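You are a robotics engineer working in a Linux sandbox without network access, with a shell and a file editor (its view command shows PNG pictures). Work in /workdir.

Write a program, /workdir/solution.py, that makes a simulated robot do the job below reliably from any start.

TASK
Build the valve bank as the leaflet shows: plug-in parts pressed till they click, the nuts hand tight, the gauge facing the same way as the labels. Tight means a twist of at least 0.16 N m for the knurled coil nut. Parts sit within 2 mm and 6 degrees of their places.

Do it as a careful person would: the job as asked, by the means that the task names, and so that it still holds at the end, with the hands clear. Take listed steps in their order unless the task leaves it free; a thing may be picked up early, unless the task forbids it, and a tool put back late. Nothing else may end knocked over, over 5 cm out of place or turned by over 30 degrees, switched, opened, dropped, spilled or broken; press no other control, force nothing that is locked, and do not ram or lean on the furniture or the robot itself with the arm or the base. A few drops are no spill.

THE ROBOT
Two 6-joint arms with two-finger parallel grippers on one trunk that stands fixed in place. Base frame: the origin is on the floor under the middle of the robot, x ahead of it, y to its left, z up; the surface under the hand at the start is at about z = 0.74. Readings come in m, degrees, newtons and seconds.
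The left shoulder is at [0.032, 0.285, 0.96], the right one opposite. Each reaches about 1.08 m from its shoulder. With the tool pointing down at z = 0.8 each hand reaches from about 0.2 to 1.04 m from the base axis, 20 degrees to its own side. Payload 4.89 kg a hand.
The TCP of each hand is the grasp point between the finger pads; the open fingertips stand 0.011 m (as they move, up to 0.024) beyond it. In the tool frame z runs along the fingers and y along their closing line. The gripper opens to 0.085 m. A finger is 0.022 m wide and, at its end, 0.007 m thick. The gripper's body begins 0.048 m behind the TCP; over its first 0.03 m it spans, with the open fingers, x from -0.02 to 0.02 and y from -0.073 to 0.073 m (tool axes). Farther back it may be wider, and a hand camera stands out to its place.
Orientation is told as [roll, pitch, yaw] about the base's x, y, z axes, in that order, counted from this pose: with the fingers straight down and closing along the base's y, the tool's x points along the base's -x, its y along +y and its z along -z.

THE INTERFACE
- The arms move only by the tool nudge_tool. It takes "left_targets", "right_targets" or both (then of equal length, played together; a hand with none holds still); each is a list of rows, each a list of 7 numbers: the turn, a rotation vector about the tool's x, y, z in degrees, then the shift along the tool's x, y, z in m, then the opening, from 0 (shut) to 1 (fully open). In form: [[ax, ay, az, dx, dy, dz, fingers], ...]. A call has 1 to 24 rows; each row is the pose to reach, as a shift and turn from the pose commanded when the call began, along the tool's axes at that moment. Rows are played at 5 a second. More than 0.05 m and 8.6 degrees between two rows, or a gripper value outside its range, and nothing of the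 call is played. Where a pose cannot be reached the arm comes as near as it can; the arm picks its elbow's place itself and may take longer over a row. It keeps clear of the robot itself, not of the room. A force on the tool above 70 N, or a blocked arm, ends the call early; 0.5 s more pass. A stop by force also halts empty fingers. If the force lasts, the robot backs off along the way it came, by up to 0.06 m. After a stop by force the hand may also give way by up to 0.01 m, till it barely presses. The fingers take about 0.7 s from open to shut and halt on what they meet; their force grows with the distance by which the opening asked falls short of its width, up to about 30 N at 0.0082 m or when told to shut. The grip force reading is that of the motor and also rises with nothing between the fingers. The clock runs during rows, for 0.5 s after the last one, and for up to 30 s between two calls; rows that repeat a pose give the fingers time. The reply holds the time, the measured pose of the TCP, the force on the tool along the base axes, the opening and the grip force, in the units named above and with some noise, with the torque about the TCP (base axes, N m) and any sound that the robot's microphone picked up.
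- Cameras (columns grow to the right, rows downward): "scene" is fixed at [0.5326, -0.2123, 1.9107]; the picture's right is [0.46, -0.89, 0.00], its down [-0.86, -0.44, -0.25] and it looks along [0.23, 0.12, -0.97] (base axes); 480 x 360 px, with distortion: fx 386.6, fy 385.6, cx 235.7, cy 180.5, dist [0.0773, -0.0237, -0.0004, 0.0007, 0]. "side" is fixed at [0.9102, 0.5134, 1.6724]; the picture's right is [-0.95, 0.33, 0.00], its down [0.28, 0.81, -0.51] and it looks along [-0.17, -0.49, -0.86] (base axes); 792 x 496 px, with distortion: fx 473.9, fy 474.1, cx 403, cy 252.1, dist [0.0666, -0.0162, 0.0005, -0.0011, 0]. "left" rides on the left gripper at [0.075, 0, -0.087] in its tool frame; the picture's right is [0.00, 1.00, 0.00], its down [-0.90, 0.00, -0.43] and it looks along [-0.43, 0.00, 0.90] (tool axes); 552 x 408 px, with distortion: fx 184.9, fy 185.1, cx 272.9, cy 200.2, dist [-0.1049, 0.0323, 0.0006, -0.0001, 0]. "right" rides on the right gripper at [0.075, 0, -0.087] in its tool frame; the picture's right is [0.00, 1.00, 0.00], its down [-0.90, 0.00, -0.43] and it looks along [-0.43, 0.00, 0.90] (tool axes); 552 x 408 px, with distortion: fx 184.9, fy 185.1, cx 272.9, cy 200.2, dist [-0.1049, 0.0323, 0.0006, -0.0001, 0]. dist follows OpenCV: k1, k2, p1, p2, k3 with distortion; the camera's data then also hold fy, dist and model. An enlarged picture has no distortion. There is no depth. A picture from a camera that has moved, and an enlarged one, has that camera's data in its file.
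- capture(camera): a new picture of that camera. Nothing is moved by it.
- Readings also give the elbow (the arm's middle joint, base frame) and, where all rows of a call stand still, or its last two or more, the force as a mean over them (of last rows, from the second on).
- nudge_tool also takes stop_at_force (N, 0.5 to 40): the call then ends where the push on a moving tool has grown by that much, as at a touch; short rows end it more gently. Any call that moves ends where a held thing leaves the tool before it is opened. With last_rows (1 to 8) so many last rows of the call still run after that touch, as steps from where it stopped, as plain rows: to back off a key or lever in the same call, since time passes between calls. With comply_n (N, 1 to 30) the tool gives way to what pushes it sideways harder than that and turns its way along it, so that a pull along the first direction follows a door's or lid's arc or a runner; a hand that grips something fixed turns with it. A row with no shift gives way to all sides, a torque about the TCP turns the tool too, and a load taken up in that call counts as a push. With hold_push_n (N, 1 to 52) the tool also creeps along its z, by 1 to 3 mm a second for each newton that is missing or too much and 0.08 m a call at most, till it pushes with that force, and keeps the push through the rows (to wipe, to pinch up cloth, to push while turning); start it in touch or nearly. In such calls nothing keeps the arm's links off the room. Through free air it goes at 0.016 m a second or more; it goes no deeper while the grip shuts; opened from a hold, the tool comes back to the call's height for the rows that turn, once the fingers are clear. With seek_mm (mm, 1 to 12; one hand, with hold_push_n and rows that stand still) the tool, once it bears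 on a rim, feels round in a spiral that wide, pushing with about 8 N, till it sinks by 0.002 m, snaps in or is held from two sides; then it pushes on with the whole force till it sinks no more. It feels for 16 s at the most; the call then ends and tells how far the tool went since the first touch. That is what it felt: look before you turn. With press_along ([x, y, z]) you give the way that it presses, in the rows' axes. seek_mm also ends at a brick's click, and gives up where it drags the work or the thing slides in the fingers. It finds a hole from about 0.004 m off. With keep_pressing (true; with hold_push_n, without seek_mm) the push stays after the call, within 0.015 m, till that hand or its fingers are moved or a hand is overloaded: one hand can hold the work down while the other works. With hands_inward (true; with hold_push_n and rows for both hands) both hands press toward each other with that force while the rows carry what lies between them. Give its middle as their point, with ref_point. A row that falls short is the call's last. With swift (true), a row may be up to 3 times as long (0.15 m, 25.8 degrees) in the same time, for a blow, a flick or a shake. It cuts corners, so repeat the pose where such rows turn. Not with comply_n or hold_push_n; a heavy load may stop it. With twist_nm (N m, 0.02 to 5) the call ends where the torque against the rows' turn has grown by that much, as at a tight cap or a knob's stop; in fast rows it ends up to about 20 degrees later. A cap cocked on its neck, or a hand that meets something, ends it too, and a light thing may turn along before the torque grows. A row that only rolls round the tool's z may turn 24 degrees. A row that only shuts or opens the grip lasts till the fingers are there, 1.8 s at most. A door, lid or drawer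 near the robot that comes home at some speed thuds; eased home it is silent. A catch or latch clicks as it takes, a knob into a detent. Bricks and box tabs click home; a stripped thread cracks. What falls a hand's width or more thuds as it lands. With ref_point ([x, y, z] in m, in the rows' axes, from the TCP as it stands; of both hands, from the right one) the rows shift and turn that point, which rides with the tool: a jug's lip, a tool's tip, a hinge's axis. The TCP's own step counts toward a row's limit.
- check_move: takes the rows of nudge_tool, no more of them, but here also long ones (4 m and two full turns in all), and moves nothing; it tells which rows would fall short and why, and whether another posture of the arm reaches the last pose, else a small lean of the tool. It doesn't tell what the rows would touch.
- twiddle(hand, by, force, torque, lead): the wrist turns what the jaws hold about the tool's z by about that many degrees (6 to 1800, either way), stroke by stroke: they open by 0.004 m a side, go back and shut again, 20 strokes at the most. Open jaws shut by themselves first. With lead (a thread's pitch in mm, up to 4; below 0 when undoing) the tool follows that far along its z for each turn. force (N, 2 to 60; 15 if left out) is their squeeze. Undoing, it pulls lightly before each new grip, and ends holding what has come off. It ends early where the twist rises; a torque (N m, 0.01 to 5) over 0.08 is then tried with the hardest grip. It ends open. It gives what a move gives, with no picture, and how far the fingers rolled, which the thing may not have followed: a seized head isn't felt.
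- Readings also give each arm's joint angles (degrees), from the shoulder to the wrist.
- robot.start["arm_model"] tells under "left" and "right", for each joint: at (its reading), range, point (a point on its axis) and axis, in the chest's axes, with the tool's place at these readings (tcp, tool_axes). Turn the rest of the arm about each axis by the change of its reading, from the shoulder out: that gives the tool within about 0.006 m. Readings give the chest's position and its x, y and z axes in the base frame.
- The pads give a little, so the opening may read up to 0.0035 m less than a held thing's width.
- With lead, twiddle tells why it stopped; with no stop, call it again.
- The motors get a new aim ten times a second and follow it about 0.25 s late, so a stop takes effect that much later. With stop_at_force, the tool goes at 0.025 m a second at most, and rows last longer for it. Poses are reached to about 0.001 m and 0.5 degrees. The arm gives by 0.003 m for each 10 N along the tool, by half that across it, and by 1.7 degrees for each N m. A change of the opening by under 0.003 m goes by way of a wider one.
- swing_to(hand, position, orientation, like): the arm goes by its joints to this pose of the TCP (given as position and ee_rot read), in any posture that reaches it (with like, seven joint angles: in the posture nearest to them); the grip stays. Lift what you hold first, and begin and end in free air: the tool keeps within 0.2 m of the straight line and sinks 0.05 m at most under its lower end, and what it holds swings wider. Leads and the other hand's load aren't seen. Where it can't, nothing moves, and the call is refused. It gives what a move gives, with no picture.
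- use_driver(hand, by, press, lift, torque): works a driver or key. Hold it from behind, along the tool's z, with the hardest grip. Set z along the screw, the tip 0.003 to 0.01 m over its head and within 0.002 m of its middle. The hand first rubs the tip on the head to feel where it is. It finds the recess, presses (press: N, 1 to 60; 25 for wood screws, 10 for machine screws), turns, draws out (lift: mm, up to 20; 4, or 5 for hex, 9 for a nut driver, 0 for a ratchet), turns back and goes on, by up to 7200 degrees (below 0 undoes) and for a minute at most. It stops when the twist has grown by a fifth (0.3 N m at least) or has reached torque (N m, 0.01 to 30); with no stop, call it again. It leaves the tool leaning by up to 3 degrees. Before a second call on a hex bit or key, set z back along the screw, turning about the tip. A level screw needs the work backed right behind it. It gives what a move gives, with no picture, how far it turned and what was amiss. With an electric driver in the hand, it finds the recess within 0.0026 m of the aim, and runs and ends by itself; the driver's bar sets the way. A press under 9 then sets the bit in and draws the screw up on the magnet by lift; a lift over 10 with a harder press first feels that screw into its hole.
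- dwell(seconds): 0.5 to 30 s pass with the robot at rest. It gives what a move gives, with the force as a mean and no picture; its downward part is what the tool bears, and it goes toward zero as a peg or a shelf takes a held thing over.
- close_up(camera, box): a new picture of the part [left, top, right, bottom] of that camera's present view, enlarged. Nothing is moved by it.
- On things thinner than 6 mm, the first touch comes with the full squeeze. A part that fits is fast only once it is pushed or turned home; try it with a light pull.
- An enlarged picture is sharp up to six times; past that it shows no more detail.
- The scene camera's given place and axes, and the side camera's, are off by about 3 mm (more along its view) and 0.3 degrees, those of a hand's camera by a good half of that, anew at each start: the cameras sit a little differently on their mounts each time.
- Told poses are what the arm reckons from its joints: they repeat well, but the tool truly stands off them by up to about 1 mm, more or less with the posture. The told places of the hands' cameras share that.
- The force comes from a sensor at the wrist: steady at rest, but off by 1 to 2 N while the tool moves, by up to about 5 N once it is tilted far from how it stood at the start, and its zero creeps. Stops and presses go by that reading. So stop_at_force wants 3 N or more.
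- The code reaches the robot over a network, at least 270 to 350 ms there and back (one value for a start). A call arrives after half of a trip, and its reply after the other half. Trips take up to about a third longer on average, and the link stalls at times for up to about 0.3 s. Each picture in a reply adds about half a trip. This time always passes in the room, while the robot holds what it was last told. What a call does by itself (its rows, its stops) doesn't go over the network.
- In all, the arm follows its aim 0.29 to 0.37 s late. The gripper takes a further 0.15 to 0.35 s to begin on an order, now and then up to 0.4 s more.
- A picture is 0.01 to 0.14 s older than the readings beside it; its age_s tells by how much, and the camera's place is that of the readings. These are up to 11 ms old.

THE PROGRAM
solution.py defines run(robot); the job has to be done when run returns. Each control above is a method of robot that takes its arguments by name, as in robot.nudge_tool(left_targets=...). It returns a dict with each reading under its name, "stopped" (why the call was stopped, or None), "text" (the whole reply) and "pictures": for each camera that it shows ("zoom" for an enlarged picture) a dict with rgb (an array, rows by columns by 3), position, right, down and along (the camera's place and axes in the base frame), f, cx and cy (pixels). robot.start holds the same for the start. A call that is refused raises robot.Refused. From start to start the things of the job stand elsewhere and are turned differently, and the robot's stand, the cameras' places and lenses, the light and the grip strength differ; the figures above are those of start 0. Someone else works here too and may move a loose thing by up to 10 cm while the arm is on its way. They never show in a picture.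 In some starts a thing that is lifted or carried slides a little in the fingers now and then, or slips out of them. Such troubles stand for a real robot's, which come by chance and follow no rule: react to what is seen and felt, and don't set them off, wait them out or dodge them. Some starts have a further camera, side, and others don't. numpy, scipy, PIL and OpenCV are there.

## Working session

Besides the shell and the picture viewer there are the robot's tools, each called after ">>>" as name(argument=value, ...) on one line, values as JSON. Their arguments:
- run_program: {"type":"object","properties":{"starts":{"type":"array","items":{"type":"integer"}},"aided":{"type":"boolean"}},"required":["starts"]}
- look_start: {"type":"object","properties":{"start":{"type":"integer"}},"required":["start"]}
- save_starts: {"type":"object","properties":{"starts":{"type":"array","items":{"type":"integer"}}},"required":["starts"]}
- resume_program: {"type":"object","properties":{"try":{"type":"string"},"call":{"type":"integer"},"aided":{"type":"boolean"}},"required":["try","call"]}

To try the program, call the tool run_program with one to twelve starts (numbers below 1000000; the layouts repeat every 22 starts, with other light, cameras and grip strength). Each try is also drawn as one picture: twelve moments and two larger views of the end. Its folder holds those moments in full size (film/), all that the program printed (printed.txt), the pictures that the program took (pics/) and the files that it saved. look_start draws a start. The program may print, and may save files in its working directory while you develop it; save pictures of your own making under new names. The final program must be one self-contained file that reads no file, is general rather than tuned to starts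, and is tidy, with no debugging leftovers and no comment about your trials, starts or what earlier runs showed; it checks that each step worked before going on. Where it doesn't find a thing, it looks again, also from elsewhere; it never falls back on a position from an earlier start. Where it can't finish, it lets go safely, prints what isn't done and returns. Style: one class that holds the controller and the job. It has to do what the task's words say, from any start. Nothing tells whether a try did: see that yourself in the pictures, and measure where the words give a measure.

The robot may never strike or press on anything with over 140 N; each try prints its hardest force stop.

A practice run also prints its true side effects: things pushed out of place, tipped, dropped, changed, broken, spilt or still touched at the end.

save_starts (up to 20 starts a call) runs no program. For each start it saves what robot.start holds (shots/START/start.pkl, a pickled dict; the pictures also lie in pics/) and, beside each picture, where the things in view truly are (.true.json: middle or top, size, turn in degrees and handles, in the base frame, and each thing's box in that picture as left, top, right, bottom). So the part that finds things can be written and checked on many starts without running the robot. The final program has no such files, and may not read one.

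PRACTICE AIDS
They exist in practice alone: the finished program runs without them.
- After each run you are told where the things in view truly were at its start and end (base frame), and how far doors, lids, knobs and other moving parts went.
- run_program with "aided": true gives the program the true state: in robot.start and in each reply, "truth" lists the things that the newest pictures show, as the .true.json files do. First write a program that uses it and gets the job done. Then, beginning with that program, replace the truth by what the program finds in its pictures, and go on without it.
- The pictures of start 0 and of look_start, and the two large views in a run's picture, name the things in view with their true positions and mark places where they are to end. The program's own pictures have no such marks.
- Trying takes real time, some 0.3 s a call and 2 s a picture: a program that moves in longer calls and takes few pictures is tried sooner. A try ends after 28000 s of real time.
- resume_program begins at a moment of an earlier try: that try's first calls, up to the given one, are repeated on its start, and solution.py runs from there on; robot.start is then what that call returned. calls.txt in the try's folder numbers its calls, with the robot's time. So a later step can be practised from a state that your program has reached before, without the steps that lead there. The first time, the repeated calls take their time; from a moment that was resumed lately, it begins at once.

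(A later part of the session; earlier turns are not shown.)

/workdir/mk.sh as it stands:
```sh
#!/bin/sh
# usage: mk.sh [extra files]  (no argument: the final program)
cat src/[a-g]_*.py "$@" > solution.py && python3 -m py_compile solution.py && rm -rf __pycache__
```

```bash
cd /workdir; cat src/c_kinds.py src/d_view.py
```

```text
# ---------------------------------------------------------------- how the parts lie and how they are held

def grips(closings, width, point, reach, leans, cost=0, aside=0, approach=-Z, sink=0):
    """Ways to hold a part, as tool poses in its frame.

    The fingers close along one of the closings on the point and reach so far beyond it. They come along the approach,
    leaning about the closing line; a leaning finger's lower corner is moved aside, toward the point. With sink, they
    go so much deeper if they can, till they brush what the part lies on.
    """
    made = []
    for closing, lean in product([way * closing for closing in closings for way in (1, -1)],
                                 sorted({way * lean for lean in leans for way in (1, -1)})):
        centre = frame(closing, approach if abs(closing @ approach) < 0.9 else X, point * MM) @ turn(Y, lean)
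        offset = shift(aside * MM * np.clip(lean / 20, -1, 1), 0, reach * MM - tip_reach(width * MM))
        made.append(Record(pose=centre @ offset, centre=centre, width=width * MM, cost=cost, sink=sink * MM))
    return made


def spare_grips(kind):
    """Grips from all sides on each span of a part, for when it lies so that the usual ones won't do."""
    points = np.vstack([SHAPES[kind].skin, SHAPES[kind].points])
    for (closings, width, point), aside in product(KINDS[kind].spans, (0, 4, -4, 7, -7)):
        for grip in grips(closings, width, point, 4.5, LEANS_ALL_ROUND, 1.5 + abs(aside) / 7, aside):
            x, y, z = carry(inverse(grip.pose), points).T
            grip.width = 2 * np.abs(y[(np.abs(x) < 0.012) & (z < tip_reach(grip.width) + MM)]).max()
            if grip.width < (width + 4.5) * MM:
                yield grip


def squared(pose, grip):
    """A part's pose in the tool frame once the closing fingers have centred it and set it square between them."""
    centre = inverse(grip.pose) @ grip.centre
    error = inverse(centre) @ pose @ grip.centre
    kept = shift(error[0, 3], 0, error[2, 3]) @ turn(Y, rotation_between(np.eye(4), error)[1])
    return centre @ kept @ inverse(grip.centre)


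def gasket_grips():
    """The fingers reach a little past a gasket's underside, or go down till they brush what it lies on."""
    made = []
    for closing, width, point, cost in [(Y, 32, 0 * X, 0), (X, 54, 0 * X, 0.4), (Y, 32, 15 * X, 0.6),
                                        (Y, 32, -15 * X, 0.6), (X, 54, 9 * Y, 0.8), (X, 54, -9 * Y, 0.8)]:
        made += grips([closing], width, point + 4.1 * Z, 5.1, LEANS, cost, 5.9)
        for lean in LEANS[:5]:
            corner = toward(lean) @ (5.1, 11 - 5.9 * min(lean / 20, 1), 0)
            made += grips([closing], width, point + (corner + 0.6) * Z, 5.1, [lean], cost + 1.5 + lean / 20, 5.9,
                          sink=corner - 3.9)
    return made


def block_grips():
    spans = [(Y, 30, 0 * X, 0), (X, 52, 0 * X, 0), (Y, 30, 17 * X, 1), (Y, 30, -17 * X, 1),
             (X, 52, 9 * Y, 1), (X, 52, -9 * Y, 1)]
    return [grip for closing, width, point, cost in spans
            for grip in grips([closing], width, point + 9 * Z, 5, LEANS + (135, 180), cost, 6)]


def valve_grips():
    return (grips([Y], 30, 19 * Z, 7, LEANS) + grips([Y], 30, 22 * Z, 6, LEANS[:3], 0.15)
            + grips([Y], 30, 13 * Z, 7, (90,), 0.5) + grips([X], 72, 15 * Z, 6, LEANS + (90,), 1)
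            + grips(ROUND, 10, 45 * Z, 6, LEANS, 1))


def stem_grips(width, height):
    return (grips(ROUND, width, height * Z, 7, LEANS[:3]) + grips(ROUND, width, height * Z, 5, LEANS[3:5])
            + grips(ROUND, width, (height + 1) * Z, 4, LEANS[5:], 0.3)
            + grips(ROUND, width, (height + 2) * Z, 4.5, (36, 45, 135), 0.4, -6.5)
            + grips(ROUND, width, (height + 3.5) * Z, 4.5, (90,), 0.6))


def gauge_grips():
    diameters = [turn(X, slope)[:3, 1] for slope in (0, 15, -15, 25, -25, 35, -35)]
    return (grips(diameters, 41.8, DIAL, 5, (0, 12, 24, 36, 45, 54), approach=X)
            + grips(diameters, 41.8, DIAL, 5, (0, 24, 36, 45, 54), approach=-X)
            + grips([X], 21.8, DIAL, 8, LEANS + (65, 90))
            + grips([Z], 62.9, 31.4 * Z, 6, (0, 12, 24, 36, 45), 0.5, approach=X))


def nut_grips(closings, leans, face=1):
    return grips(closings, NUT_WIDTH / MM, (6 + 1.5 * face) * Z, 4.5, leans, aside=6.5, approach=-face * Z)


def rim_grips(face):
    """Slanting grips with which a nut can be set down on a face as well as on its rim."""
    return grips(ROUND, NUT_WIDTH / MM, (6 + 4.5 * face) * Z, 3.5, (36, 45, 54), 0.5, 1.5, approach=-face * Z)


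def kind_of_part(paints, rests, symmetry, entry, top, ways, spans, clicks=True, reversible=False):
    """What the job needs to know of a kind of part.

    rests: each side on which it may lie, with the angle after which it looks the same again as it turns on the bench.
    symmetry: that angle at its seat. entry: how high above its seat it begins to go on. top: the height of its top
    and the opening of the fingers that press on it. ways: its usual grips. spans: the closings, width and point of
    each place where the fingers can close on it. A reversible part looks the same either way up.
    """
    return Record(paints=paints, rests=rests, symmetry=symmetry, entry=entry * MM, top=top, grips=ways, spans=spans,
                  clicks=clicks, reversible=reversible)


ROUND = [toward(angle) for angle in range(0, 180, 15)]
LEANS = (0, 6, 12, 20, 28, 36, 45, 54)
LEANS_ALL_ROUND = (0, 12, 24, 36, 45, 54, 66, 78, 90, 102, 114, 126, 135, 144, 156, 168, 180)
STANDS, FLAT, LIES = (-Z, 1), (-Z, 180), (Y, 360)
NUT_WIDTH, DIAL = 26 * MM, 2.8 * X + 42 * Z
KINDS = {
    "gasket": kind_of_part(["orange"], [FLAT], 180, 11, (3, 16), gasket_grips(), [], clicks=False, reversible=True),
    **{colour + " valve": kind_of_part(
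        [colour], [FLAT, LIES], 180, 8, (26, 14), valve_grips(),
        [([X], 72, 15 * Z), (ROUND[::2], 10, 45 * Z), *[([Y], 30, x * X + 18 * Z) for x in (-16, 0, 16)],
         *[([Z], 26, x * X + 13 * Z) for x in (-19, 19)]]) for colour in ("red", "blue", "green")},
    "blanking block": kind_of_part(
        ["dark"], [FLAT, LIES, (X, 360)], 180, 8, (16, 0), block_grips(),
        [*[([X], 52, y * Y + 8 * Z) for y in (-7, 0, 7)],
         *[([closing], width, x * X + 8 * Z) for closing, width in ((Y, 30), (Z, 16)) for x in (-16, 0, 16)]]),
    "coil": kind_of_part(
        ["dark"], [STANDS, LIES], 15, 41, (30, 14), grips(ROUND, 32, 18 * Z, 7, LEANS),
        [(ROUND, 32, 20 * Z), ([Z], 30, 15 * Z)], clicks=False, reversible=True),
    "nut": kind_of_part(
        ["yellow"], [STANDS, LIES], 15, 11, (12, 8),
        [grip for face in (1, -1) for grip in nut_grips(ROUND, LEANS, face) + rim_grips(face)],
        [(ROUND, 26, 8.5 * Z), ([Z], 12, 6 * Z)], clicks=False, reversible=True),
    "silencer": kind_of_part(
        ["orange"], [STANDS, LIES], 60, 11, (43, 0), stem_grips(14.9, 27),
        [(ROUND, 14.9, 28 * Z), ([Z], 43, 21.5 * Z)]),
    "coupling": kind_of_part(
        ["red"], [STANDS, LIES, (Z, 1)], 60, 11, (35.7, 0), stem_grips(14.7, 28.5),
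        [(ROUND, 14.7, 29.5 * Z), (ROUND[::2], 16.1, 17.5 * Z), ([Z], 35.7, 17.85 * Z)]),
    "gauge": kind_of_part(
        ["white", "dark"], [(X, 360), (-X, 360), ((0, 0.91, -0.42), 360), ((0, -0.91, -0.42), 360)], 360, 11, (62.9, 0),
        gauge_grips(), [([X], 21.8, DIAL), ([turn(X, slope)[:3, 1] for slope in range(-45, 46, 15)], 41.8, DIAL),
                        ([Z], 62.9, 31.4 * Z)]),
}
STEPS = [(kind, shift(x * MM, y * MM, z * MM) @ turn(Z, yaw)) for kinds, places, z, yaw in [
    (["gasket"] * 4, [(0, y) for y in STATIONS.values()], 0, 0),
    (["red valve", "blue valve", "green valve", "blanking block"], [(0, y) for y in STATIONS.values()], 3, 0),
    (["coil"] * 3, [(0, y) for y in STATIONS.values()], 29, 0),
    (["nut"] * 3, [(0, y) for y in STATIONS.values()], 59, 0),
    (["silencer", "silencer", "coupling"], PORTS[:3], -11, 30),
    (["gauge"], PORTS[3:], -11, 0)] for kind, (x, y) in zip(kinds, places)]


def topmost(step):
    """The steps up to this one whose parts lie on top and can pass a push on to a latch, the nearest to it first."""
    tops = {tuple(seat[:2, 3]): number for number, (kind, seat) in enumerate(STEPS[:step + 1]) if kind != "gasket"}
    return sorted(tops.values(), key=lambda number: length((STEPS[number][1] - STEPS[step][1])[:2, 3]))


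# ---------------------------------------------------------------- pictures

def camera_pose(picture):
    return frame(picture["down"], picture["along"], picture["position"])


def make_view(picture, pose):
    """An enlarged picture, which has no distortion, taken from the pose."""
    rgb = np.asarray(picture["rgb"])
    tone = cv2.GaussianBlur(np.log(rgb.astype(np.float32) + 40), (0, 0), 0.8)
    brightness = tone.mean(2, keepdims=True)
    return Record(pose=pose, eye=pose[:3, 3], rgb=rgb, size=np.array(rgb.shape[1::-1]), blockers=[],
                  focal=np.array([picture["f"], picture.get("fy", picture["f"])]),
                  centre=np.array([picture["cx"], picture["cy"]]), tone=0.8 * brightness + 2.2 * (tone - brightness))


def project(view, points):
    local = (points - view.pose[:3, 3]) @ view.pose[:3, :3]
    return local[..., :2] / np.maximum(local[..., 2:], MM) * view.focal + view.centre


def in_picture(view, pixels, border=0):
    return ((pixels >= border) & (pixels < view.size - 1 - border)).all(-1)


def unblocked(view, points, margin=1.2 * MM):
    clear = np.ones(len(points), bool)
    for form, pose in view.blockers:
        back = inverse(pose)
        clear &= ~hides(form, carry(back, points), carry(back, view.eye), margin)
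    return clear


def model_edges(view, form, pose):
    """The shape's outlines and sharp edges as they would show: points, pixels, normals in the picture, weights."""
    eye = carry(inverse(pose), view.eye)
    sight = eye - form.points
    first, second = (form.first * sight).sum(1) > 0, (form.second * sight).sum(1) > 0
    index = np.flatnonzero((first != second) | (first & form.sharp))
    index = index[in_picture(view, project(view, carry(pose, form.points[index])), 4)]
    index = index[~hides(form, form.points[index], eye, -0.15 * MM)]
    index = index[unblocked(view, carry(pose, form.points[index]))]
    points = carry(pose, form.points[index])
    pixels = project(view, points)
    along = project(view, points + form.tangents[index] @ pose[:3, :3].T * 1e-4) - pixels
    across_sight = length(np.cross(form.tangents[index], unit(sight[index])))
    return points, pixels, unit(along[:, ::-1] * [1, -1]), form.weights[index] * across_sight


def picture_edges(view, pixels, normals, reach):
    """How far along each normal the picture's nearest clear edge lies, and how much it counts (0 to 1)."""
    steps = np.arange(-int(reach) - 3, int(reach) + 4)
    line = pixels[:, None] + steps[:, None] * normals[:, None]
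    side = normals[:, None, ::-1] * [1, -1]
    profile = sum(cv2.remap(view.tone, (line + k * side).astype(np.float32), None, cv2.INTER_LINEAR,
                            borderMode=cv2.BORDER_REPLICATE) for k in (-1.5, 0, 1.5)) / 3
    slope = length(profile[:, 2:] - profile[:, :-2]) / 2
    a, b, c = slope[:, :-2], slope[:, 1:-1], slope[:, 2:]
    merit = np.where((b >= a) & (b > c), b * np.exp(-0.5 * (steps[2:-2] / reach) ** 2), 0)
    best = merit.argmax(1)
    a, b, c, merit = (values[np.arange(len(best)), best] for values in (a, b, c, merit))
    offset = steps[2:-2][best] + np.clip(0.5 * (a - c) / np.minimum(a - 2 * b + c, -1e-6), -0.5, 0.5)
    return offset, np.clip((np.where(merit > 0, b, 0) - 0.02) / 0.05, 0, 1)


def best_of(fits):
    """Of (pose, merit) pairs, the one with the highest merit."""
    return max(fits, key=lambda found: found[1])


def fit(views, form, pose, spread, axes=np.eye(4), reaches=(10, 6, 4, 3, 2, 2)):
    """Moves the pose till the shape's edges lie on those of the pictures.

    spread is how far it may be off along and about the given axes (mm and degrees). Returns the pose and the share
    of its edges that were found.
    """
    freedom = np.kron(np.eye(2), axes[:3, :3].T) * np.array(spread, float)[:, None]
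    total, share = np.zeros(6), 0.0
    for reach in reaches:
        pivot = carry(pose, form.middle)
        rates, offsets, strengths, weights = [], [], [], []
        for view in views:
            points, pixels, normals, weight = model_edges(view, form, pose)
            if len(points):
                motion = freedom[:, None, :3] * MM + np.cross(np.radians(freedom[:, None, 3:]), points - pivot)
                rates.append(((project(view, points + motion * 1e-3) - pixels) * normals).sum(-1).T * 1e3)
                offset, strength = picture_edges(view, pixels, normals, reach)
                offsets.append(offset), strengths.append(strength), weights.append(weight)
        if not rates:
            return pose, 0.0
        rates, offsets, strengths, weights = map(np.concatenate, (rates, offsets, strengths, weights))
        step = np.zeros(6)
        for _ in range(6):
            trust = weights * strengths / (1 + ((offsets - rates @ step) / (reach / 3)) ** 2) / (2 * reach)
            step = np.linalg.solve(rates.T @ (rates * trust[:, None]) + np.eye(6), rates.T @ (trust * offsets) - total)
        total += step
        change = step @ freedom
        pose = moved(turned(pose, change[3:], pivot), change[:3] * MM)
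        share = (weights * np.sqrt(strengths) * (np.abs(offsets - rates @ step) < 1.5)).sum() / weights.sum()
    return pose, share
```

```bash
cd /workdir; ./mk.sh hooks.py
```

```text
(no output)
```

>>> run_program(starts=[88,71,78,79,82,83,84,85,86,87,91,92])

```text
start 88: the program ran to its end; ended at 1489 s after 697 calls; force stops 0; side effects: none; picture: runs/028_start88/film.png
truly, at the start (base frame, m): valve gasket middle [0.719, -0.131, 0.758], turned -95.0 degrees; valve gasket middle [0.714, -0.186, 0.758], turned -95.0 degrees; valve gasket middle [0.709, -0.242, 0.758], turned -95.0 degrees; valve gasket middle [0.704, -0.298, 0.758], turned -95.0 degrees; solenoid coil middle [0.782, 0.269, 0.755], turned 180.0 degrees; solenoid coil middle [0.841, 0.357, 0.755], turned -130.0 degrees; solenoid coil middle [0.696, 0.315, 0.755], turned -6.0 degrees; plug-in valve middle [1.053, 0.109, 0.773], turned 73.0 degrees; plug-in valve middle [0.762, 0.157, 0.773], turned -112.0 degrees; plug-in valve middle [0.91, 0.114, 0.773], turned -29.0 degrees; knurled coil nut middle [0.693, 0.196, 0.746], turned 97.0 degrees; knurled coil nut middle [0.724, -0.013, 0.746], turned 51.0 degrees; knurled coil nut middle [0.632, 0.094, 0.746], turned 91.0 degrees; blanking block middle [0.952, -0.097, 0.748], turned 97.0 degrees; manifold gauge middle [0.707, -0.507, 0.751], turned -107.0 degrees; supply coupling middle [0.706, -0.367, 0.758], turned 118.0 degrees
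truly, at the end (base frame, m): valve gasket middle [0.849, -0.257, 0.77], turned -90.0 degrees; valve gasket middle [0.849, -0.199, 0.769], turned -90.0 degrees; valve gasket middle [0.849, -0.141, 0.769], turned -90.0 degrees; valve gasket middle [0.849, -0.083, 0.77], turned -90.0 degrees; solenoid coil middle [0.849, -0.141, 0.812], turned 147.0 degrees; solenoid coil middle [0.849, -0.199, 0.812], turned -100.0 degrees; solenoid coil middle [0.849, -0.083, 0.812], turned -35.0 degrees; plug-in valve middle [0.85, -0.083, 0.804], turned 89.0 degrees; plug-in valve middle [0.85, -0.141, 0.804], turned -90.0 degrees; plug-in valve middle [0.849, -0.199, 0.804], turned -90.0 degrees; knurled coil nut middle [0.85, -0.141, 0.833], turned 12.0 degrees; knurled coil nut middle [0.849, -0.199, 0.833], turned -34.0 degrees; knurled coil nut middle [0.85, -0.083, 0.833], turned 53.0 degrees; blanking block middle [0.849, -0.257, 0.779], turned 90.0 degrees; manifold gauge middle [0.871, -0.024, 0.789], turned -89.0 degrees; supply coupling middle [0.826, -0.024, 0.775], turned 90.0 degrees
Step 9, coil: the coil isn't where it was
The valve bank is built.

start 71: the program ran to its end; ended at 1541 s after 706 calls; force stops 0; side effects: none; picture: runs/028_start71/film.png
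truly, at the start (base frame, m): valve gasket middle [0.708, 0.017, 0.758], turned -89.0 degrees; valve gasket middle [0.709, -0.039, 0.758], turned -89.0 degrees; valve gasket middle [0.71, -0.095, 0.758], turned -89.0 degrees; valve gasket middle [0.712, -0.151, 0.758], turned -89.0 degrees; solenoid coil middle [0.963, 0.125, 0.755], turned 32.0 degrees; solenoid coil middle [0.633, 0.368, 0.755], turned -40.0 degrees; solenoid coil middle [0.628, 0.059, 0.755], turned 80.0 degrees; plug-in valve middle [0.714, 0.365, 0.773], turned -60.0 degrees; plug-in valve middle [0.902, 0.402, 0.773], turned -26.0 degrees; plug-in valve middle [0.835, 0.245, 0.773], turned 161.0 degrees; knurled coil nut middle [0.731, 0.122, 0.746], turned -30.0 degrees; knurled coil nut middle [0.785, 0.17, 0.746], turned -67.0 degrees; knurled coil nut middle [0.942, 0.186, 0.746], turned -161.0 degrees; blanking block middle [0.693, -0.44, 0.748], turned -16.0 degrees; manifold gauge middle [0.955, -0.255, 0.751], turned 131.0 degrees; supply coupling middle [0.768, -0.209, 0.758], turned -46.0 degrees
truly, at the end (base frame, m): valve gasket middle [0.849, -0.207, 0.77], turned -90.0 degrees; valve gasket middle [0.849, -0.149, 0.77], turned -90.0 degrees; valve gasket middle [0.849, -0.091, 0.77], turned -90.0 degrees; valve gasket middle [0.849, -0.033, 0.769], turned -90.0 degrees; solenoid coil middle [0.849, -0.149, 0.812], turned 31.0 degrees; solenoid coil middle [0.849, -0.091, 0.812], turned -87.0 degrees; solenoid coil middle [0.849, -0.033, 0.812], turned 38.0 degrees; plug-in valve middle [0.85, -0.033, 0.804], turned -90.0 degrees; plug-in valve middle [0.849, -0.091, 0.804], turned -91.0 degrees; plug-in valve middle [0.849, -0.149, 0.804], turned 90.0 degrees; knurled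 coil nut middle [0.85, -0.033, 0.833], turned -13.0 degrees; knurled coil nut middle [0.85, -0.091, 0.833], turned -130.0 degrees; knurled coil nut middle [0.849, -0.149, 0.833], turned -161.0 degrees; blanking block middle [0.849, -0.207, 0.779], turned 90.0 degrees; manifold gauge middle [0.871, 0.026, 0.789], turned -91.0 degrees; supply coupling middle [0.825, 0.026, 0.775], turned -90.0 degrees
The valve bank is built.

start 78: the program ran to its end; ended at 812 s after 301 calls; force stops 0; side effects: none; picture: runs/028_start78/film.png
truly, at the start (base frame, m): valve gasket middle [0.711, -0.101, 0.758], turned -92.0 degrees; valve gasket middle [0.709, -0.157, 0.758], turned -92.0 degrees; valve gasket middle [0.707, -0.213, 0.758], turned -92.0 degrees; valve gasket middle [0.706, -0.269, 0.758], turned -92.0 degrees; solenoid coil middle [0.647, 0.291, 0.755], turned -109.0 degrees; solenoid coil middle [0.953, -0.106, 0.755], turned 69.0 degrees; solenoid coil middle [0.67, 0.01, 0.755], turned -5.0 degrees; plug-in valve middle [0.989, 0.029, 0.773], turned 79.0 degrees; plug-in valve middle [0.767, 0.328, 0.773], turned 141.0 degrees; plug-in valve middle [1.055, 0.179, 0.773], turned -78.0 degrees; knurled coil nut middle [0.746, -0.04, 0.746], turned -83.0 degrees; knurled coil nut middle [0.63, -0.266, 0.746], turned 143.0 degrees; knurled coil nut middle [0.701, 0.097, 0.746], turned 164.0 degrees; blanking block middle [0.66, -0.539, 0.748], turned -1.0 degrees; manifold gauge middle [0.775, -0.64, 0.751], turned 77.0 degrees; supply coupling middle [0.743, -0.332, 0.758], turned -150.0 degrees
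truly, at the end (base frame, m): valve gasket middle [0.694, -0.084, 0.754], turned -89.0 degrees; valve gasket middle [0.696, -0.143, 0.756], turned -88.0 degrees; valve gasket middle [0.759, 0.049, 0.741], turned -91.0 degrees; valve gasket middle [0.699, -0.253, 0.755], turned -88.0 degrees; solenoid coil middle [0.647, 0.291, 0.755], turned -109.0 degrees; solenoid coil middle [0.953, -0.106, 0.755], turned 69.0 degrees; solenoid coil middle [0.67, 0.01, 0.755], turned -5.0 degrees; plug-in valve middle [0.989, 0.029, 0.773], turned 79.0 degrees; plug-in valve middle [0.767, 0.328, 0.773], turned 141.0 degrees; plug-in valve middle [1.055, 0.179, 0.773], turned -78.0 degrees; knurled coil nut middle [0.746, -0.04, 0.746], turned -83.0 degrees; knurled coil nut middle [0.63, -0.266, 0.746], turned 143.0 degrees; knurled coil nut middle [0.701, 0.097, 0.746], turned 164.0 degrees; blanking block middle [0.66, -0.539, 0.748], turned -1.0 degrees; manifold gauge middle [0.775, -0.64, 0.751], turned 77.0 degrees; supply coupling middle [0.743, -0.332, 0.758], turned -150.0 degrees
Step 1, gasket: the fingers haven't closed on the gasket as they should
Step 1, gasket: the fingers haven't closed on the gasket as they should
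Step 1, gasket: the fingers haven't closed on the gasket as they should
Step 1, gasket: the fingers haven't closed on the gasket as they should
Step 1, gasket: the gasket isn't where it was
Step 1, gasket: the gasket isn't where it was
Step 1, gasket: the gasket isn't where it was
Step 1, gasket: the fingers haven't closed on the gasket as they should
Step 1, gasket: the gasket isn't where it was
Step 1, gasket: the gasket doesn't go in
Step 1, gasket: the fingers haven't closed on the gasket as they should
Stopped: the gasket can't be fitted
Not done: gasket, gasket, gasket, gasket, red valve, blue valve, green valve, blanking block, coil, coil, coil, nut, nut, nut, silencer, silencer, coupling, gauge

start 79: the program ran to its end; ended at 1460 s after 713 calls; force stops 0; side effects: none; picture: runs/028_start79/film.png
truly, at the start (base frame, m): valve gasket middle [0.721, -0.093, 0.758], turned -96.0 degrees; valve gasket middle [0.715, -0.148, 0.758], turned -96.0 degrees; valve gasket middle [0.709, -0.204, 0.758], turned -96.0 degrees; valve gasket middle [0.703, -0.26, 0.758], turned -96.0 degrees; solenoid coil middle [0.928, 0.282, 0.755], turned 99.0 degrees; solenoid coil middle [0.871, 0.089, 0.755], turned 27.0 degrees; solenoid coil middle [0.719, 0.26, 0.755], turned 12.0 degrees; plug-in valve middle [0.858, 0.191, 0.773], turned -58.0 degrees; plug-in valve middle [0.641, -0.009, 0.773], turned 177.0 degrees; plug-in valve middle [0.774, 0.103, 0.773], turned -164.0 degrees; knurled coil nut middle [0.698, 0.073, 0.746], turned 129.0 degrees; knurled coil nut middle [0.779, 0.187, 0.746], turned 178.0 degrees; knurled coil nut middle [0.615, -0.212, 0.746], turned -100.0 degrees; blanking block middle [0.747, -0.359, 0.748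], turned 145.0 degrees; manifold gauge middle [0.712, -0.481, 0.751], turned 2.0 degrees; supply coupling middle [0.688, -0.617, 0.758], turned -72.0 degrees
truly, at the end (base frame, m): valve gasket middle [0.85, -0.257, 0.77], turned -90.0 degrees; valve gasket middle [0.85, -0.199, 0.77], turned -90.0 degrees; valve gasket middle [0.85, -0.141, 0.77], turned -90.0 degrees; valve gasket middle [0.85, -0.083, 0.77], turned -90.0 degrees; solenoid coil middle [0.85, -0.199, 0.812], turned 34.0 degrees; solenoid coil middle [0.85, -0.141, 0.812], turned 86.0 degrees; solenoid coil middle [0.85, -0.083, 0.812], turned -20.0 degrees; plug-in valve middle [0.85, -0.083, 0.804], turned -90.0 degrees; plug-in valve middle [0.85, -0.141, 0.804], turned 90.0 degrees; plug-in valve middle [0.85, -0.199, 0.804], turned 90.0 degrees; knurled coil nut middle [0.85, -0.141, 0.833], turned 49.0 degrees; knurled coil nut middle [0.85, -0.199, 0.833], turned 115.0 degrees; knurled coil nut middle [0.85, -0.083, 0.833], turned -98.0 degrees; blanking block middle [0.85, -0.257, 0.779], turned -90.0 degrees; manifold gauge middle [0.871, -0.024, 0.789], turned -90.0 degrees; supply coupling middle [0.826, -0.024, 0.775], turned -91.0 degrees
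Step 11, coil: the coil has slipped out of the fingers
The valve bank is built.

start 82: the program ran to its end; ended at 1472 s after 685 calls; force stops 0; side effects: none; picture: runs/028_start82/film.png
truly, at the start (base frame, m): valve gasket middle [0.672, -0.085, 0.758], turned -73.0 degrees; valve gasket middle [0.689, -0.138, 0.758], turned -73.0 degrees; valve gasket middle [0.706, -0.192, 0.758], turned -73.0 degrees; valve gasket middle [0.722, -0.245, 0.758], turned -73.0 degrees; solenoid coil middle [0.682, 0.071, 0.755], turned 90.0 degrees; solenoid coil middle [0.632, 0.161, 0.755], turned -91.0 degrees; solenoid coil middle [0.759, 0.123, 0.755], turned 90.0 degrees; plug-in valve middle [0.752, 0.238, 0.773], turned -123.0 degrees; plug-in valve middle [0.987, 0.158, 0.773], turned 82.0 degrees; plug-in valve middle [0.971, 0.038, 0.773], turned -23.0 degrees; knurled coil nut middle [0.769, -0.016, 0.746], turned -154.0 degrees; knurled coil nut middle [1.071, 0.12, 0.746], turned 15.0 degrees; knurled coil nut middle [0.636, 0.271, 0.746], turned 157.0 degrees; blanking block middle [1.08, -0.479, 0.748], turned -67.0 degrees; manifold gauge middle [0.971, -0.368, 0.751], turned -19.0 degrees; supply coupling middle [0.946, -0.177, 0.758], turned -135.0 degrees
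truly, at the end (base frame, m): valve gasket middle [0.85, -0.083, 0.769], turned -90.0 degrees; valve gasket middle [0.85, -0.142, 0.769], turned -90.0 degrees; valve gasket middle [0.849, -0.2, 0.77], turned -90.0 degrees; valve gasket middle [0.849, -0.258, 0.77], turned -90.0 degrees; solenoid coil middle [0.849, -0.084, 0.812], turned 101.0 degrees; solenoid coil middle [0.849, -0.199, 0.812], turned -94.0 degrees; solenoid coil middle [0.849, -0.142, 0.812], turned 107.0 degrees; plug-in valve middle [0.849, -0.084, 0.804], turned -90.0 degrees; plug-in valve middle [0.849, -0.142, 0.804], turned 90.0 degrees; plug-in valve middle [0.849, -0.199, 0.804], turned -90.0 degrees; knurled coil nut middle [0.849, -0.084, 0.833], turned 176.0 degrees; knurled coil nut middle [0.849, -0.199, 0.833], turned -6.0 degrees; knurled coil nut middle [0.849, -0.142, 0.833], turned 82.0 degrees; blanking block middle [0.849, -0.257, 0.779], turned -90.0 degrees; manifold gauge middle [0.87, -0.024, 0.789], turned -90.0 degrees; supply coupling middle [0.826, -0.024, 0.776], turned -151.0 degrees
The valve bank is built.

start 83: the program ran to its end; ended at 1484 s after 701 calls; force stops 0; side effects: none; picture: runs/028_start83/film.png
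truly, at the start (base frame, m): valve gasket middle [0.652, -0.086, 0.758], turned -81.0 degrees; valve gasket middle [0.66, -0.142, 0.758], turned -81.0 degrees; valve gasket middle [0.669, -0.197, 0.758], turned -81.0 degrees; valve gasket middle [0.677, -0.252, 0.758], turned -81.0 degrees; solenoid coil middle [0.651, 0.15, 0.755], turned -144.0 degrees; solenoid coil middle [0.713, 0.212, 0.755], turned -45.0 degrees; solenoid coil middle [0.788, 0.335, 0.755], turned 126.0 degrees; plug-in valve middle [0.977, -0.175, 0.773], turned -15.0 degrees; plug-in valve middle [0.868, 0.235, 0.773], turned 46.0 degrees; plug-in valve middle [1.041, 0.196, 0.773], turned -32.0 degrees; knurled coil nut middle [0.797, 0.072, 0.746], turned 53.0 degrees; knurled coil nut middle [0.749, -0.01, 0.746], turned -166.0 degrees; knurled coil nut middle [0.674, -0.017, 0.746], turned -175.0 degrees; blanking block middle [0.661, -0.493, 0.748], turned 140.0 degrees; manifold gauge middle [0.996, -0.393, 0.751], turned 26.0 degrees; supply coupling middle [0.689, -0.436, 0.758], turned 9.0 degrees
truly, at the end (base frame, m): valve gasket middle [0.85, -0.257, 0.77], turned -90.0 degrees; valve gasket middle [0.85, -0.142, 0.769], turned -90.0 degrees; valve gasket middle [0.85, -0.084, 0.769], turned -90.0 degrees; valve gasket middle [0.85, -0.199, 0.77], turned -90.0 degrees; solenoid coil middle [0.85, -0.083, 0.812], turned 159.0 degrees; solenoid coil middle [0.849, -0.142, 0.812], turned -33.0 degrees; solenoid coil middle [0.849, -0.199, 0.812], turned 67.0 degrees; plug-in valve middle [0.85, -0.083, 0.804], turned -90.0 degrees; plug-in valve middle [0.85, -0.142, 0.804], turned 90.0 degrees; plug-in valve middle [0.85, -0.199, 0.804], turned -91.0 degrees; knurled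 coil nut middle [0.85, -0.142, 0.833], turned -13.0 degrees; knurled coil nut middle [0.85, -0.083, 0.833], turned -151.0 degrees; knurled coil nut middle [0.85, -0.199, 0.833], turned 108.0 degrees; blanking block middle [0.85, -0.257, 0.779], turned -90.0 degrees; manifold gauge middle [0.871, -0.024, 0.789], turned -90.0 degrees; supply coupling middle [0.826, -0.024, 0.776], turned 90.0 degrees
Step 12, nut: the nut isn't where it was
The valve bank is built.

start 84: the program ran to its end; ended at 1623 s after 736 calls; force stops 0; side effects: none; picture: runs/028_start84/film.png
truly, at the start (base frame, m): valve gasket middle [0.69, -0.136, 0.758], turned -90.0 degrees; valve gasket middle [0.69, -0.192, 0.758], turned -90.0 degrees; valve gasket middle [0.69, -0.248, 0.758], turned -90.0 degrees; valve gasket middle [0.69, -0.304, 0.758], turned -90.0 degrees; solenoid coil middle [0.69, 0.021, 0.755], turned -131.0 degrees; solenoid coil middle [0.746, 0.026, 0.755], turned -173.0 degrees; solenoid coil middle [0.806, 0.137, 0.755], turned 71.0 degrees; plug-in valve middle [0.684, 0.177, 0.773], turned -89.0 degrees; plug-in valve middle [1.036, 0.062, 0.773], turned 38.0 degrees; plug-in valve middle [0.883, 0.211, 0.773], turned 11.0 degrees; knurled coil nut middle [0.65, -0.05, 0.746], turned -157.0 degrees; knurled coil nut middle [0.714, -0.065, 0.746], turned 64.0 degrees; knurled coil nut middle [0.668, 0.103, 0.746], turned -107.0 degrees; blanking block middle [0.985, -0.299, 0.748], turned 95.0 degrees; manifold gauge middle [0.967, -0.196, 0.751], turned -27.0 degrees; supply coupling middle [0.662, -0.407, 0.758], turned -44.0 degrees
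truly, at the end (base frame, m): valve gasket middle [0.85, -0.308, 0.77], turned -90.0 degrees; valve gasket middle [0.85, -0.249, 0.769], turned -90.0 degrees; valve gasket middle [0.849, -0.192, 0.769], turned -90.0 degrees; valve gasket middle [0.85, -0.133, 0.769], turned -90.0 degrees; solenoid coil middle [0.85, -0.192, 0.812], turned -117.0 degrees; solenoid coil middle [0.85, -0.133, 0.812], turned -161.0 degrees; solenoid coil middle [0.85, -0.249, 0.812], turned 71.0 degrees; plug-in valve middle [0.85, -0.133, 0.804], turned -91.0 degrees; plug-in valve middle [0.85, -0.191, 0.804], turned 89.0 degrees; plug-in valve middle [0.85, -0.249, 0.804], turned 90.0 degrees; knurled coil nut middle [0.85, -0.191, 0.833], turned 123.0 degrees; knurled coil nut middle [0.85, -0.249, 0.833], turned -17.0 degrees; knurled coil nut middle [0.85, -0.133, 0.833], turned -140.0 degrees; blanking block middle [0.85, -0.307, 0.779], turned 90.0 degrees; manifold gauge middle [0.871, -0.074, 0.789], turned -90.0 degrees; supply coupling middle [0.826, -0.074, 0.775], turned -30.0 degrees
Step 4, gasket: the gasket has slipped out of the fingers
The valve bank is built.

start 85: the program ran to its end; ended at 1477 s after 687 calls; force stops 0; side effects: none; picture: runs/028_start85/film.png
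truly, at the start (base frame, m): valve gasket middle [0.722, -0.081, 0.758], turned -91.0 degrees; valve gasket middle [0.721, -0.137, 0.758], turned -91.0 degrees; valve gasket middle [0.721, -0.193, 0.758], turned -91.0 degrees; valve gasket middle [0.72, -0.249, 0.758], turned -91.0 degrees; solenoid coil middle [0.73, 0.147, 0.755], turned -94.0 degrees; solenoid coil middle [0.889, 0.313, 0.755], turned -124.0 degrees; solenoid coil middle [0.821, -0.18, 0.755], turned -98.0 degrees; plug-in valve middle [1.025, 0.279, 0.773], turned 142.0 degrees; plug-in valve middle [1.067, 0.125, 0.773], turned 85.0 degrees; plug-in valve middle [0.929, 0.066, 0.773], turned 42.0 degrees; knurled coil nut middle [0.789, 0.228, 0.746], turned 27.0 degrees; knurled coil nut middle [0.746, 0.08, 0.746], turned -116.0 degrees; knurled coil nut middle [0.707, 0.227, 0.746], turned 63.0 degrees; blanking block middle [0.777, -0.634, 0.748], turned 110.0 degrees; manifold gauge middle [1.029, -0.343, 0.751], turned 115.0 degrees; supply coupling middle [0.795, -0.341, 0.758], turned 41.0 degrees
truly, at the end (base frame, m): valve gasket middle [0.899, -0.257, 0.77], turned -90.0 degrees; valve gasket middle [0.899, -0.199, 0.769], turned -91.0 degrees; valve gasket middle [0.899, -0.141, 0.769], turned -91.0 degrees; valve gasket middle [0.899, -0.083, 0.769], turned -90.0 degrees; solenoid coil middle [0.899, -0.083, 0.812], turned -156.0 degrees; solenoid coil middle [0.899, -0.199, 0.812], turned -101.0 degrees; solenoid coil middle [0.899, -0.141, 0.812], turned -84.0 degrees; plug-in valve middle [0.899, -0.083, 0.804], turned 89.0 degrees; plug-in valve middle [0.9, -0.141, 0.804], turned 89.0 degrees; plug-in valve middle [0.9, -0.199, 0.804], turned 89.0 degrees; knurled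 coil nut middle [0.9, -0.199, 0.833], turned -31.0 degrees; knurled coil nut middle [0.899, -0.083, 0.833], turned -115.0 degrees; knurled coil nut middle [0.9, -0.141, 0.833], turned 2.0 degrees; blanking block middle [0.9, -0.257, 0.779], turned -90.0 degrees; manifold gauge middle [0.92, -0.024, 0.789], turned -90.0 degrees; supply coupling middle [0.875, -0.024, 0.775], turned 30.0 degrees
The valve bank is built.

start 86: the program ran to its end; ended at 1622 s after 744 calls; force stops 0; side effects: none; picture: runs/028_start86/film.png
truly, at the start (base frame, m): valve gasket middle [0.671, 0.011, 0.758], turned -89.0 degrees; valve gasket middle [0.673, -0.045, 0.758], turned -89.0 degrees; valve gasket middle [0.674, -0.101, 0.758], turned -89.0 degrees; valve gasket middle [0.676, -0.157, 0.758], turned -89.0 degrees; solenoid coil middle [0.7, 0.117, 0.755], turned -116.0 degrees; solenoid coil middle [0.749, -0.019, 0.755], turned -124.0 degrees; solenoid coil middle [0.822, 0.107, 0.755], turned 84.0 degrees; plug-in valve middle [0.876, 0.242, 0.773], turned 131.0 degrees; plug-in valve middle [0.984, 0.017, 0.773], turned -26.0 degrees; plug-in valve middle [0.643, 0.267, 0.773], turned 8.0 degrees; knurled coil nut middle [1.032, 0.242, 0.746], turned -130.0 degrees; knurled coil nut middle [0.61, 0.139, 0.746], turned -109.0 degrees; knurled coil nut middle [0.706, 0.209, 0.746], turned -55.0 degrees; blanking block middle [0.657, -0.317, 0.748], turned -53.0 degrees; manifold gauge middle [0.981, -0.251, 0.751], turned -124.0 degrees; supply coupling middle [0.963, -0.364, 0.758], turned 153.0 degrees
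truly, at the end (base frame, m): valve gasket middle [0.85, -0.148, 0.77], turned -90.0 degrees; valve gasket middle [0.85, -0.207, 0.77], turned -90.0 degrees; valve gasket middle [0.85, -0.091, 0.77], turned -90.0 degrees; valve gasket middle [0.85, -0.033, 0.77], turned -90.0 degrees; solenoid coil middle [0.85, -0.033, 0.812], turned -165.0 degrees; solenoid coil middle [0.85, -0.091, 0.812], turned -105.0 degrees; solenoid coil middle [0.85, -0.149, 0.812], turned 84.0 degrees; plug-in valve middle [0.85, -0.033, 0.804], turned 89.0 degrees; plug-in valve middle [0.85, -0.091, 0.804], turned -90.0 degrees; plug-in valve middle [0.85, -0.149, 0.805], turned -90.0 degrees; knurled coil nut middle [0.85, -0.149, 0.833], turned -151.0 degrees; knurled coil nut middle [0.85, -0.033, 0.833], turned -127.0 degrees; knurled coil nut middle [0.85, -0.091, 0.833], turned -131.0 degrees; blanking block middle [0.85, -0.207, 0.779], turned 90.0 degrees; manifold gauge middle [0.871, 0.026, 0.789], turned -90.0 degrees; supply coupling middle [0.826, 0.026, 0.775], turned 151.0 degrees
The valve bank is built.

start 87: the program ran to its end; ended at 1556 s after 732 calls; force stops 0; side effects: none; picture: runs/028_start87/film.png
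truly, at the start (base frame, m): valve gasket middle [0.682, -0.108, 0.758], turned -94.0 degrees; valve gasket middle [0.678, -0.164, 0.758], turned -94.0 degrees; valve gasket middle [0.674, -0.22, 0.758], turned -94.0 degrees; valve gasket middle [0.67, -0.276, 0.758], turned -94.0 degrees; solenoid coil middle [0.842, 0.206, 0.755], turned -172.0 degrees; solenoid coil middle [0.634, 0.002, 0.755], turned 146.0 degrees; solenoid coil middle [0.939, 0.308, 0.755], turned 94.0 degrees; plug-in valve middle [0.961, 0.046, 0.773], turned -17.0 degrees; plug-in valve middle [0.626, 0.209, 0.773], turned -29.0 degrees; plug-in valve middle [0.988, -0.11, 0.773], turned 33.0 degrees; knurled coil nut middle [0.728, -0.002, 0.746], turned 143.0 degrees; knurled coil nut middle [0.687, 0.348, 0.746], turned -112.0 degrees; knurled coil nut middle [0.702, 0.131, 0.746], turned -22.0 degrees; blanking block middle [0.994, -0.497, 0.748], turned 26.0 degrees; manifold gauge middle [0.973, -0.233, 0.751], turned 171.0 degrees; supply coupling middle [0.676, -0.503, 0.758], turned -65.0 degrees
truly, at the end (base frame, m): valve gasket middle [0.85, -0.257, 0.77], turned -90.0 degrees; valve gasket middle [0.85, -0.199, 0.769], turned -90.0 degrees; valve gasket middle [0.849, -0.141, 0.769], turned -90.0 degrees; valve gasket middle [0.85, -0.083, 0.769], turned -90.0 degrees; solenoid coil middle [0.849, -0.199, 0.812], turned -174.0 degrees; solenoid coil middle [0.85, -0.083, 0.812], turned 105.0 degrees; solenoid coil middle [0.85, -0.141, 0.812], turned 65.0 degrees; plug-in valve middle [0.85, -0.083, 0.804], turned -90.0 degrees; plug-in valve middle [0.85, -0.141, 0.804], turned -90.0 degrees; plug-in valve middle [0.85, -0.199, 0.804], turned 90.0 degrees; knurled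 coil nut middle [0.85, -0.141, 0.833], turned 82.0 degrees; knurled coil nut middle [0.85, -0.199, 0.833], turned 171.0 degrees; knurled coil nut middle [0.85, -0.083, 0.833], turned -54.0 degrees; blanking block middle [0.85, -0.257, 0.779], turned 90.0 degrees; manifold gauge middle [0.871, -0.024, 0.789], turned -90.0 degrees; supply coupling middle [0.826, -0.024, 0.776], turned -91.0 degrees
The valve bank is built.

start 91: the program ran to its end; ended at 1599 s after 770 calls; force stops 0; side effects: none; picture: runs/028_start91/film.png
truly, at the start (base frame, m): valve gasket middle [0.751, -0.046, 0.758], turned -82.0 degrees; valve gasket middle [0.759, -0.101, 0.758], turned -82.0 degrees; valve gasket middle [0.766, -0.157, 0.758], turned -82.0 degrees; valve gasket middle [0.774, -0.212, 0.758], turned -82.0 degrees; solenoid coil middle [0.788, 0.225, 0.755], turned -2.0 degrees; solenoid coil middle [0.902, 0.269, 0.755], turned -74.0 degrees; solenoid coil middle [0.817, 0.106, 0.755], turned 101.0 degrees; plug-in valve middle [1.021, -0.107, 0.773], turned 168.0 degrees; plug-in valve middle [0.676, 0.327, 0.773], turned -4.0 degrees; plug-in valve middle [1.003, 0.139, 0.773], turned -92.0 degrees; knurled coil nut middle [0.98, 0.34, 0.746], turned 178.0 degrees; knurled coil nut middle [0.699, 0.105, 0.746], turned -45.0 degrees; knurled coil nut middle [0.673, 0.033, 0.746], turned 13.0 degrees; blanking block middle [0.746, -0.429, 0.748], turned -92.0 degrees; manifold gauge middle [0.714, -0.406, 0.757], turned -139.0 degrees; supply coupling middle [0.783, -0.485, 0.758], turned 47.0 degrees
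truly, at the end (base frame, m): valve gasket middle [0.899, -0.208, 0.77], turned -90.0 degrees; valve gasket middle [0.9, -0.15, 0.77], turned -91.0 degrees; valve gasket middle [0.9, -0.034, 0.769], turned -90.0 degrees; valve gasket middle [0.899, -0.092, 0.769], turned -91.0 degrees; solenoid coil middle [0.9, -0.092, 0.812], turned 24.0 degrees; solenoid coil middle [0.899, -0.149, 0.812], turned -44.0 degrees; solenoid coil middle [0.9, -0.034, 0.812], turned 58.0 degrees; plug-in valve middle [0.9, -0.033, 0.804], turned 89.0 degrees; plug-in valve middle [0.9, -0.091, 0.804], turned -91.0 degrees; plug-in valve middle [0.899, -0.15, 0.804], turned -91.0 degrees; knurled coil nut middle [0.899, -0.15, 0.833], turned -178.0 degrees; knurled coil nut middle [0.9, -0.033, 0.833], turned -41.0 degrees; knurled coil nut middle [0.9, -0.091, 0.833], turned -13.0 degrees; blanking block middle [0.899, -0.207, 0.779], turned 90.0 degrees; manifold gauge middle [0.921, 0.026, 0.789], turned -90.0 degrees; supply coupling middle [0.876, 0.026, 0.775], turned 30.0 degrees
The valve bank is built.

start 92: the program ran to its end; ended at 1692 s after 789 calls; force stops 0; side effects: none; picture: runs/028_start92/film.png
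truly, at the start (base frame, m): valve gasket middle [0.713, -0.107, 0.758], turned -88.0 degrees; valve gasket middle [0.715, -0.163, 0.758], turned -88.0 degrees; valve gasket middle [0.718, -0.219, 0.758], turned -88.0 degrees; valve gasket middle [0.72, -0.275, 0.758], turned -88.0 degrees; solenoid coil middle [0.983, 0.318, 0.755], turned -127.0 degrees; solenoid coil middle [0.845, 0.154, 0.755], turned 24.0 degrees; solenoid coil middle [0.982, -0.127, 0.755], turned -5.0 degrees; plug-in valve middle [0.657, 0.041, 0.773], turned -102.0 degrees; plug-in valve middle [0.645, 0.247, 0.773], turned -41.0 degrees; plug-in valve middle [0.92, 0.075, 0.773], turned 21.0 degrees; knurled coil nut middle [0.711, 0.294, 0.746], turned 106.0 degrees; knurled coil nut middle [0.839, 0.101, 0.746], turned 96.0 degrees; knurled coil nut middle [0.644, -0.029, 0.746], turned -37.0 degrees; blanking block middle [0.717, -0.396, 0.748], turned -147.0 degrees; manifold gauge middle [0.825, -0.409, 0.751], turned 80.0 degrees; supply coupling middle [0.648, -0.191, 0.758], turned -158.0 degrees
truly, at the end (base frame, m): valve gasket middle [0.849, -0.257, 0.77], turned -90.0 degrees; valve gasket middle [0.85, -0.199, 0.769], turned -91.0 degrees; valve gasket middle [0.85, -0.141, 0.77], turned -90.0 degrees; valve gasket middle [0.85, -0.084, 0.769], turned -91.0 degrees; solenoid coil middle [0.85, -0.083, 0.812], turned -161.0 degrees; solenoid coil middle [0.849, -0.142, 0.812], turned 69.0 degrees; solenoid coil middle [0.849, -0.2, 0.812], turned -173.0 degrees; plug-in valve middle [0.85, -0.083, 0.804], turned -91.0 degrees; plug-in valve middle [0.85, -0.141, 0.804], turned -90.0 degrees; plug-in valve middle [0.849, -0.2, 0.804], turned 90.0 degrees; knurled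 coil nut middle [0.849, -0.2, 0.833], turned 27.0 degrees; knurled coil nut middle [0.85, -0.141, 0.833], turned 47.0 degrees; knurled coil nut middle [0.85, -0.083, 0.833], turned -72.0 degrees; blanking block middle [0.849, -0.257, 0.779], turned 89.0 degrees; manifold gauge middle [0.871, -0.025, 0.789], turned -91.0 degrees; supply coupling middle [0.826, -0.024, 0.775], turned -91.0 degrees
Step 8, blanking block: the blanking block has slipped out of the fingers
Step 10, coil: the coil has slipped out of the fingers
Step 11, coil: the coil has slipped out of the fingers
Step 18, gauge: the gauge isn't where it was
The valve bank is built.
```

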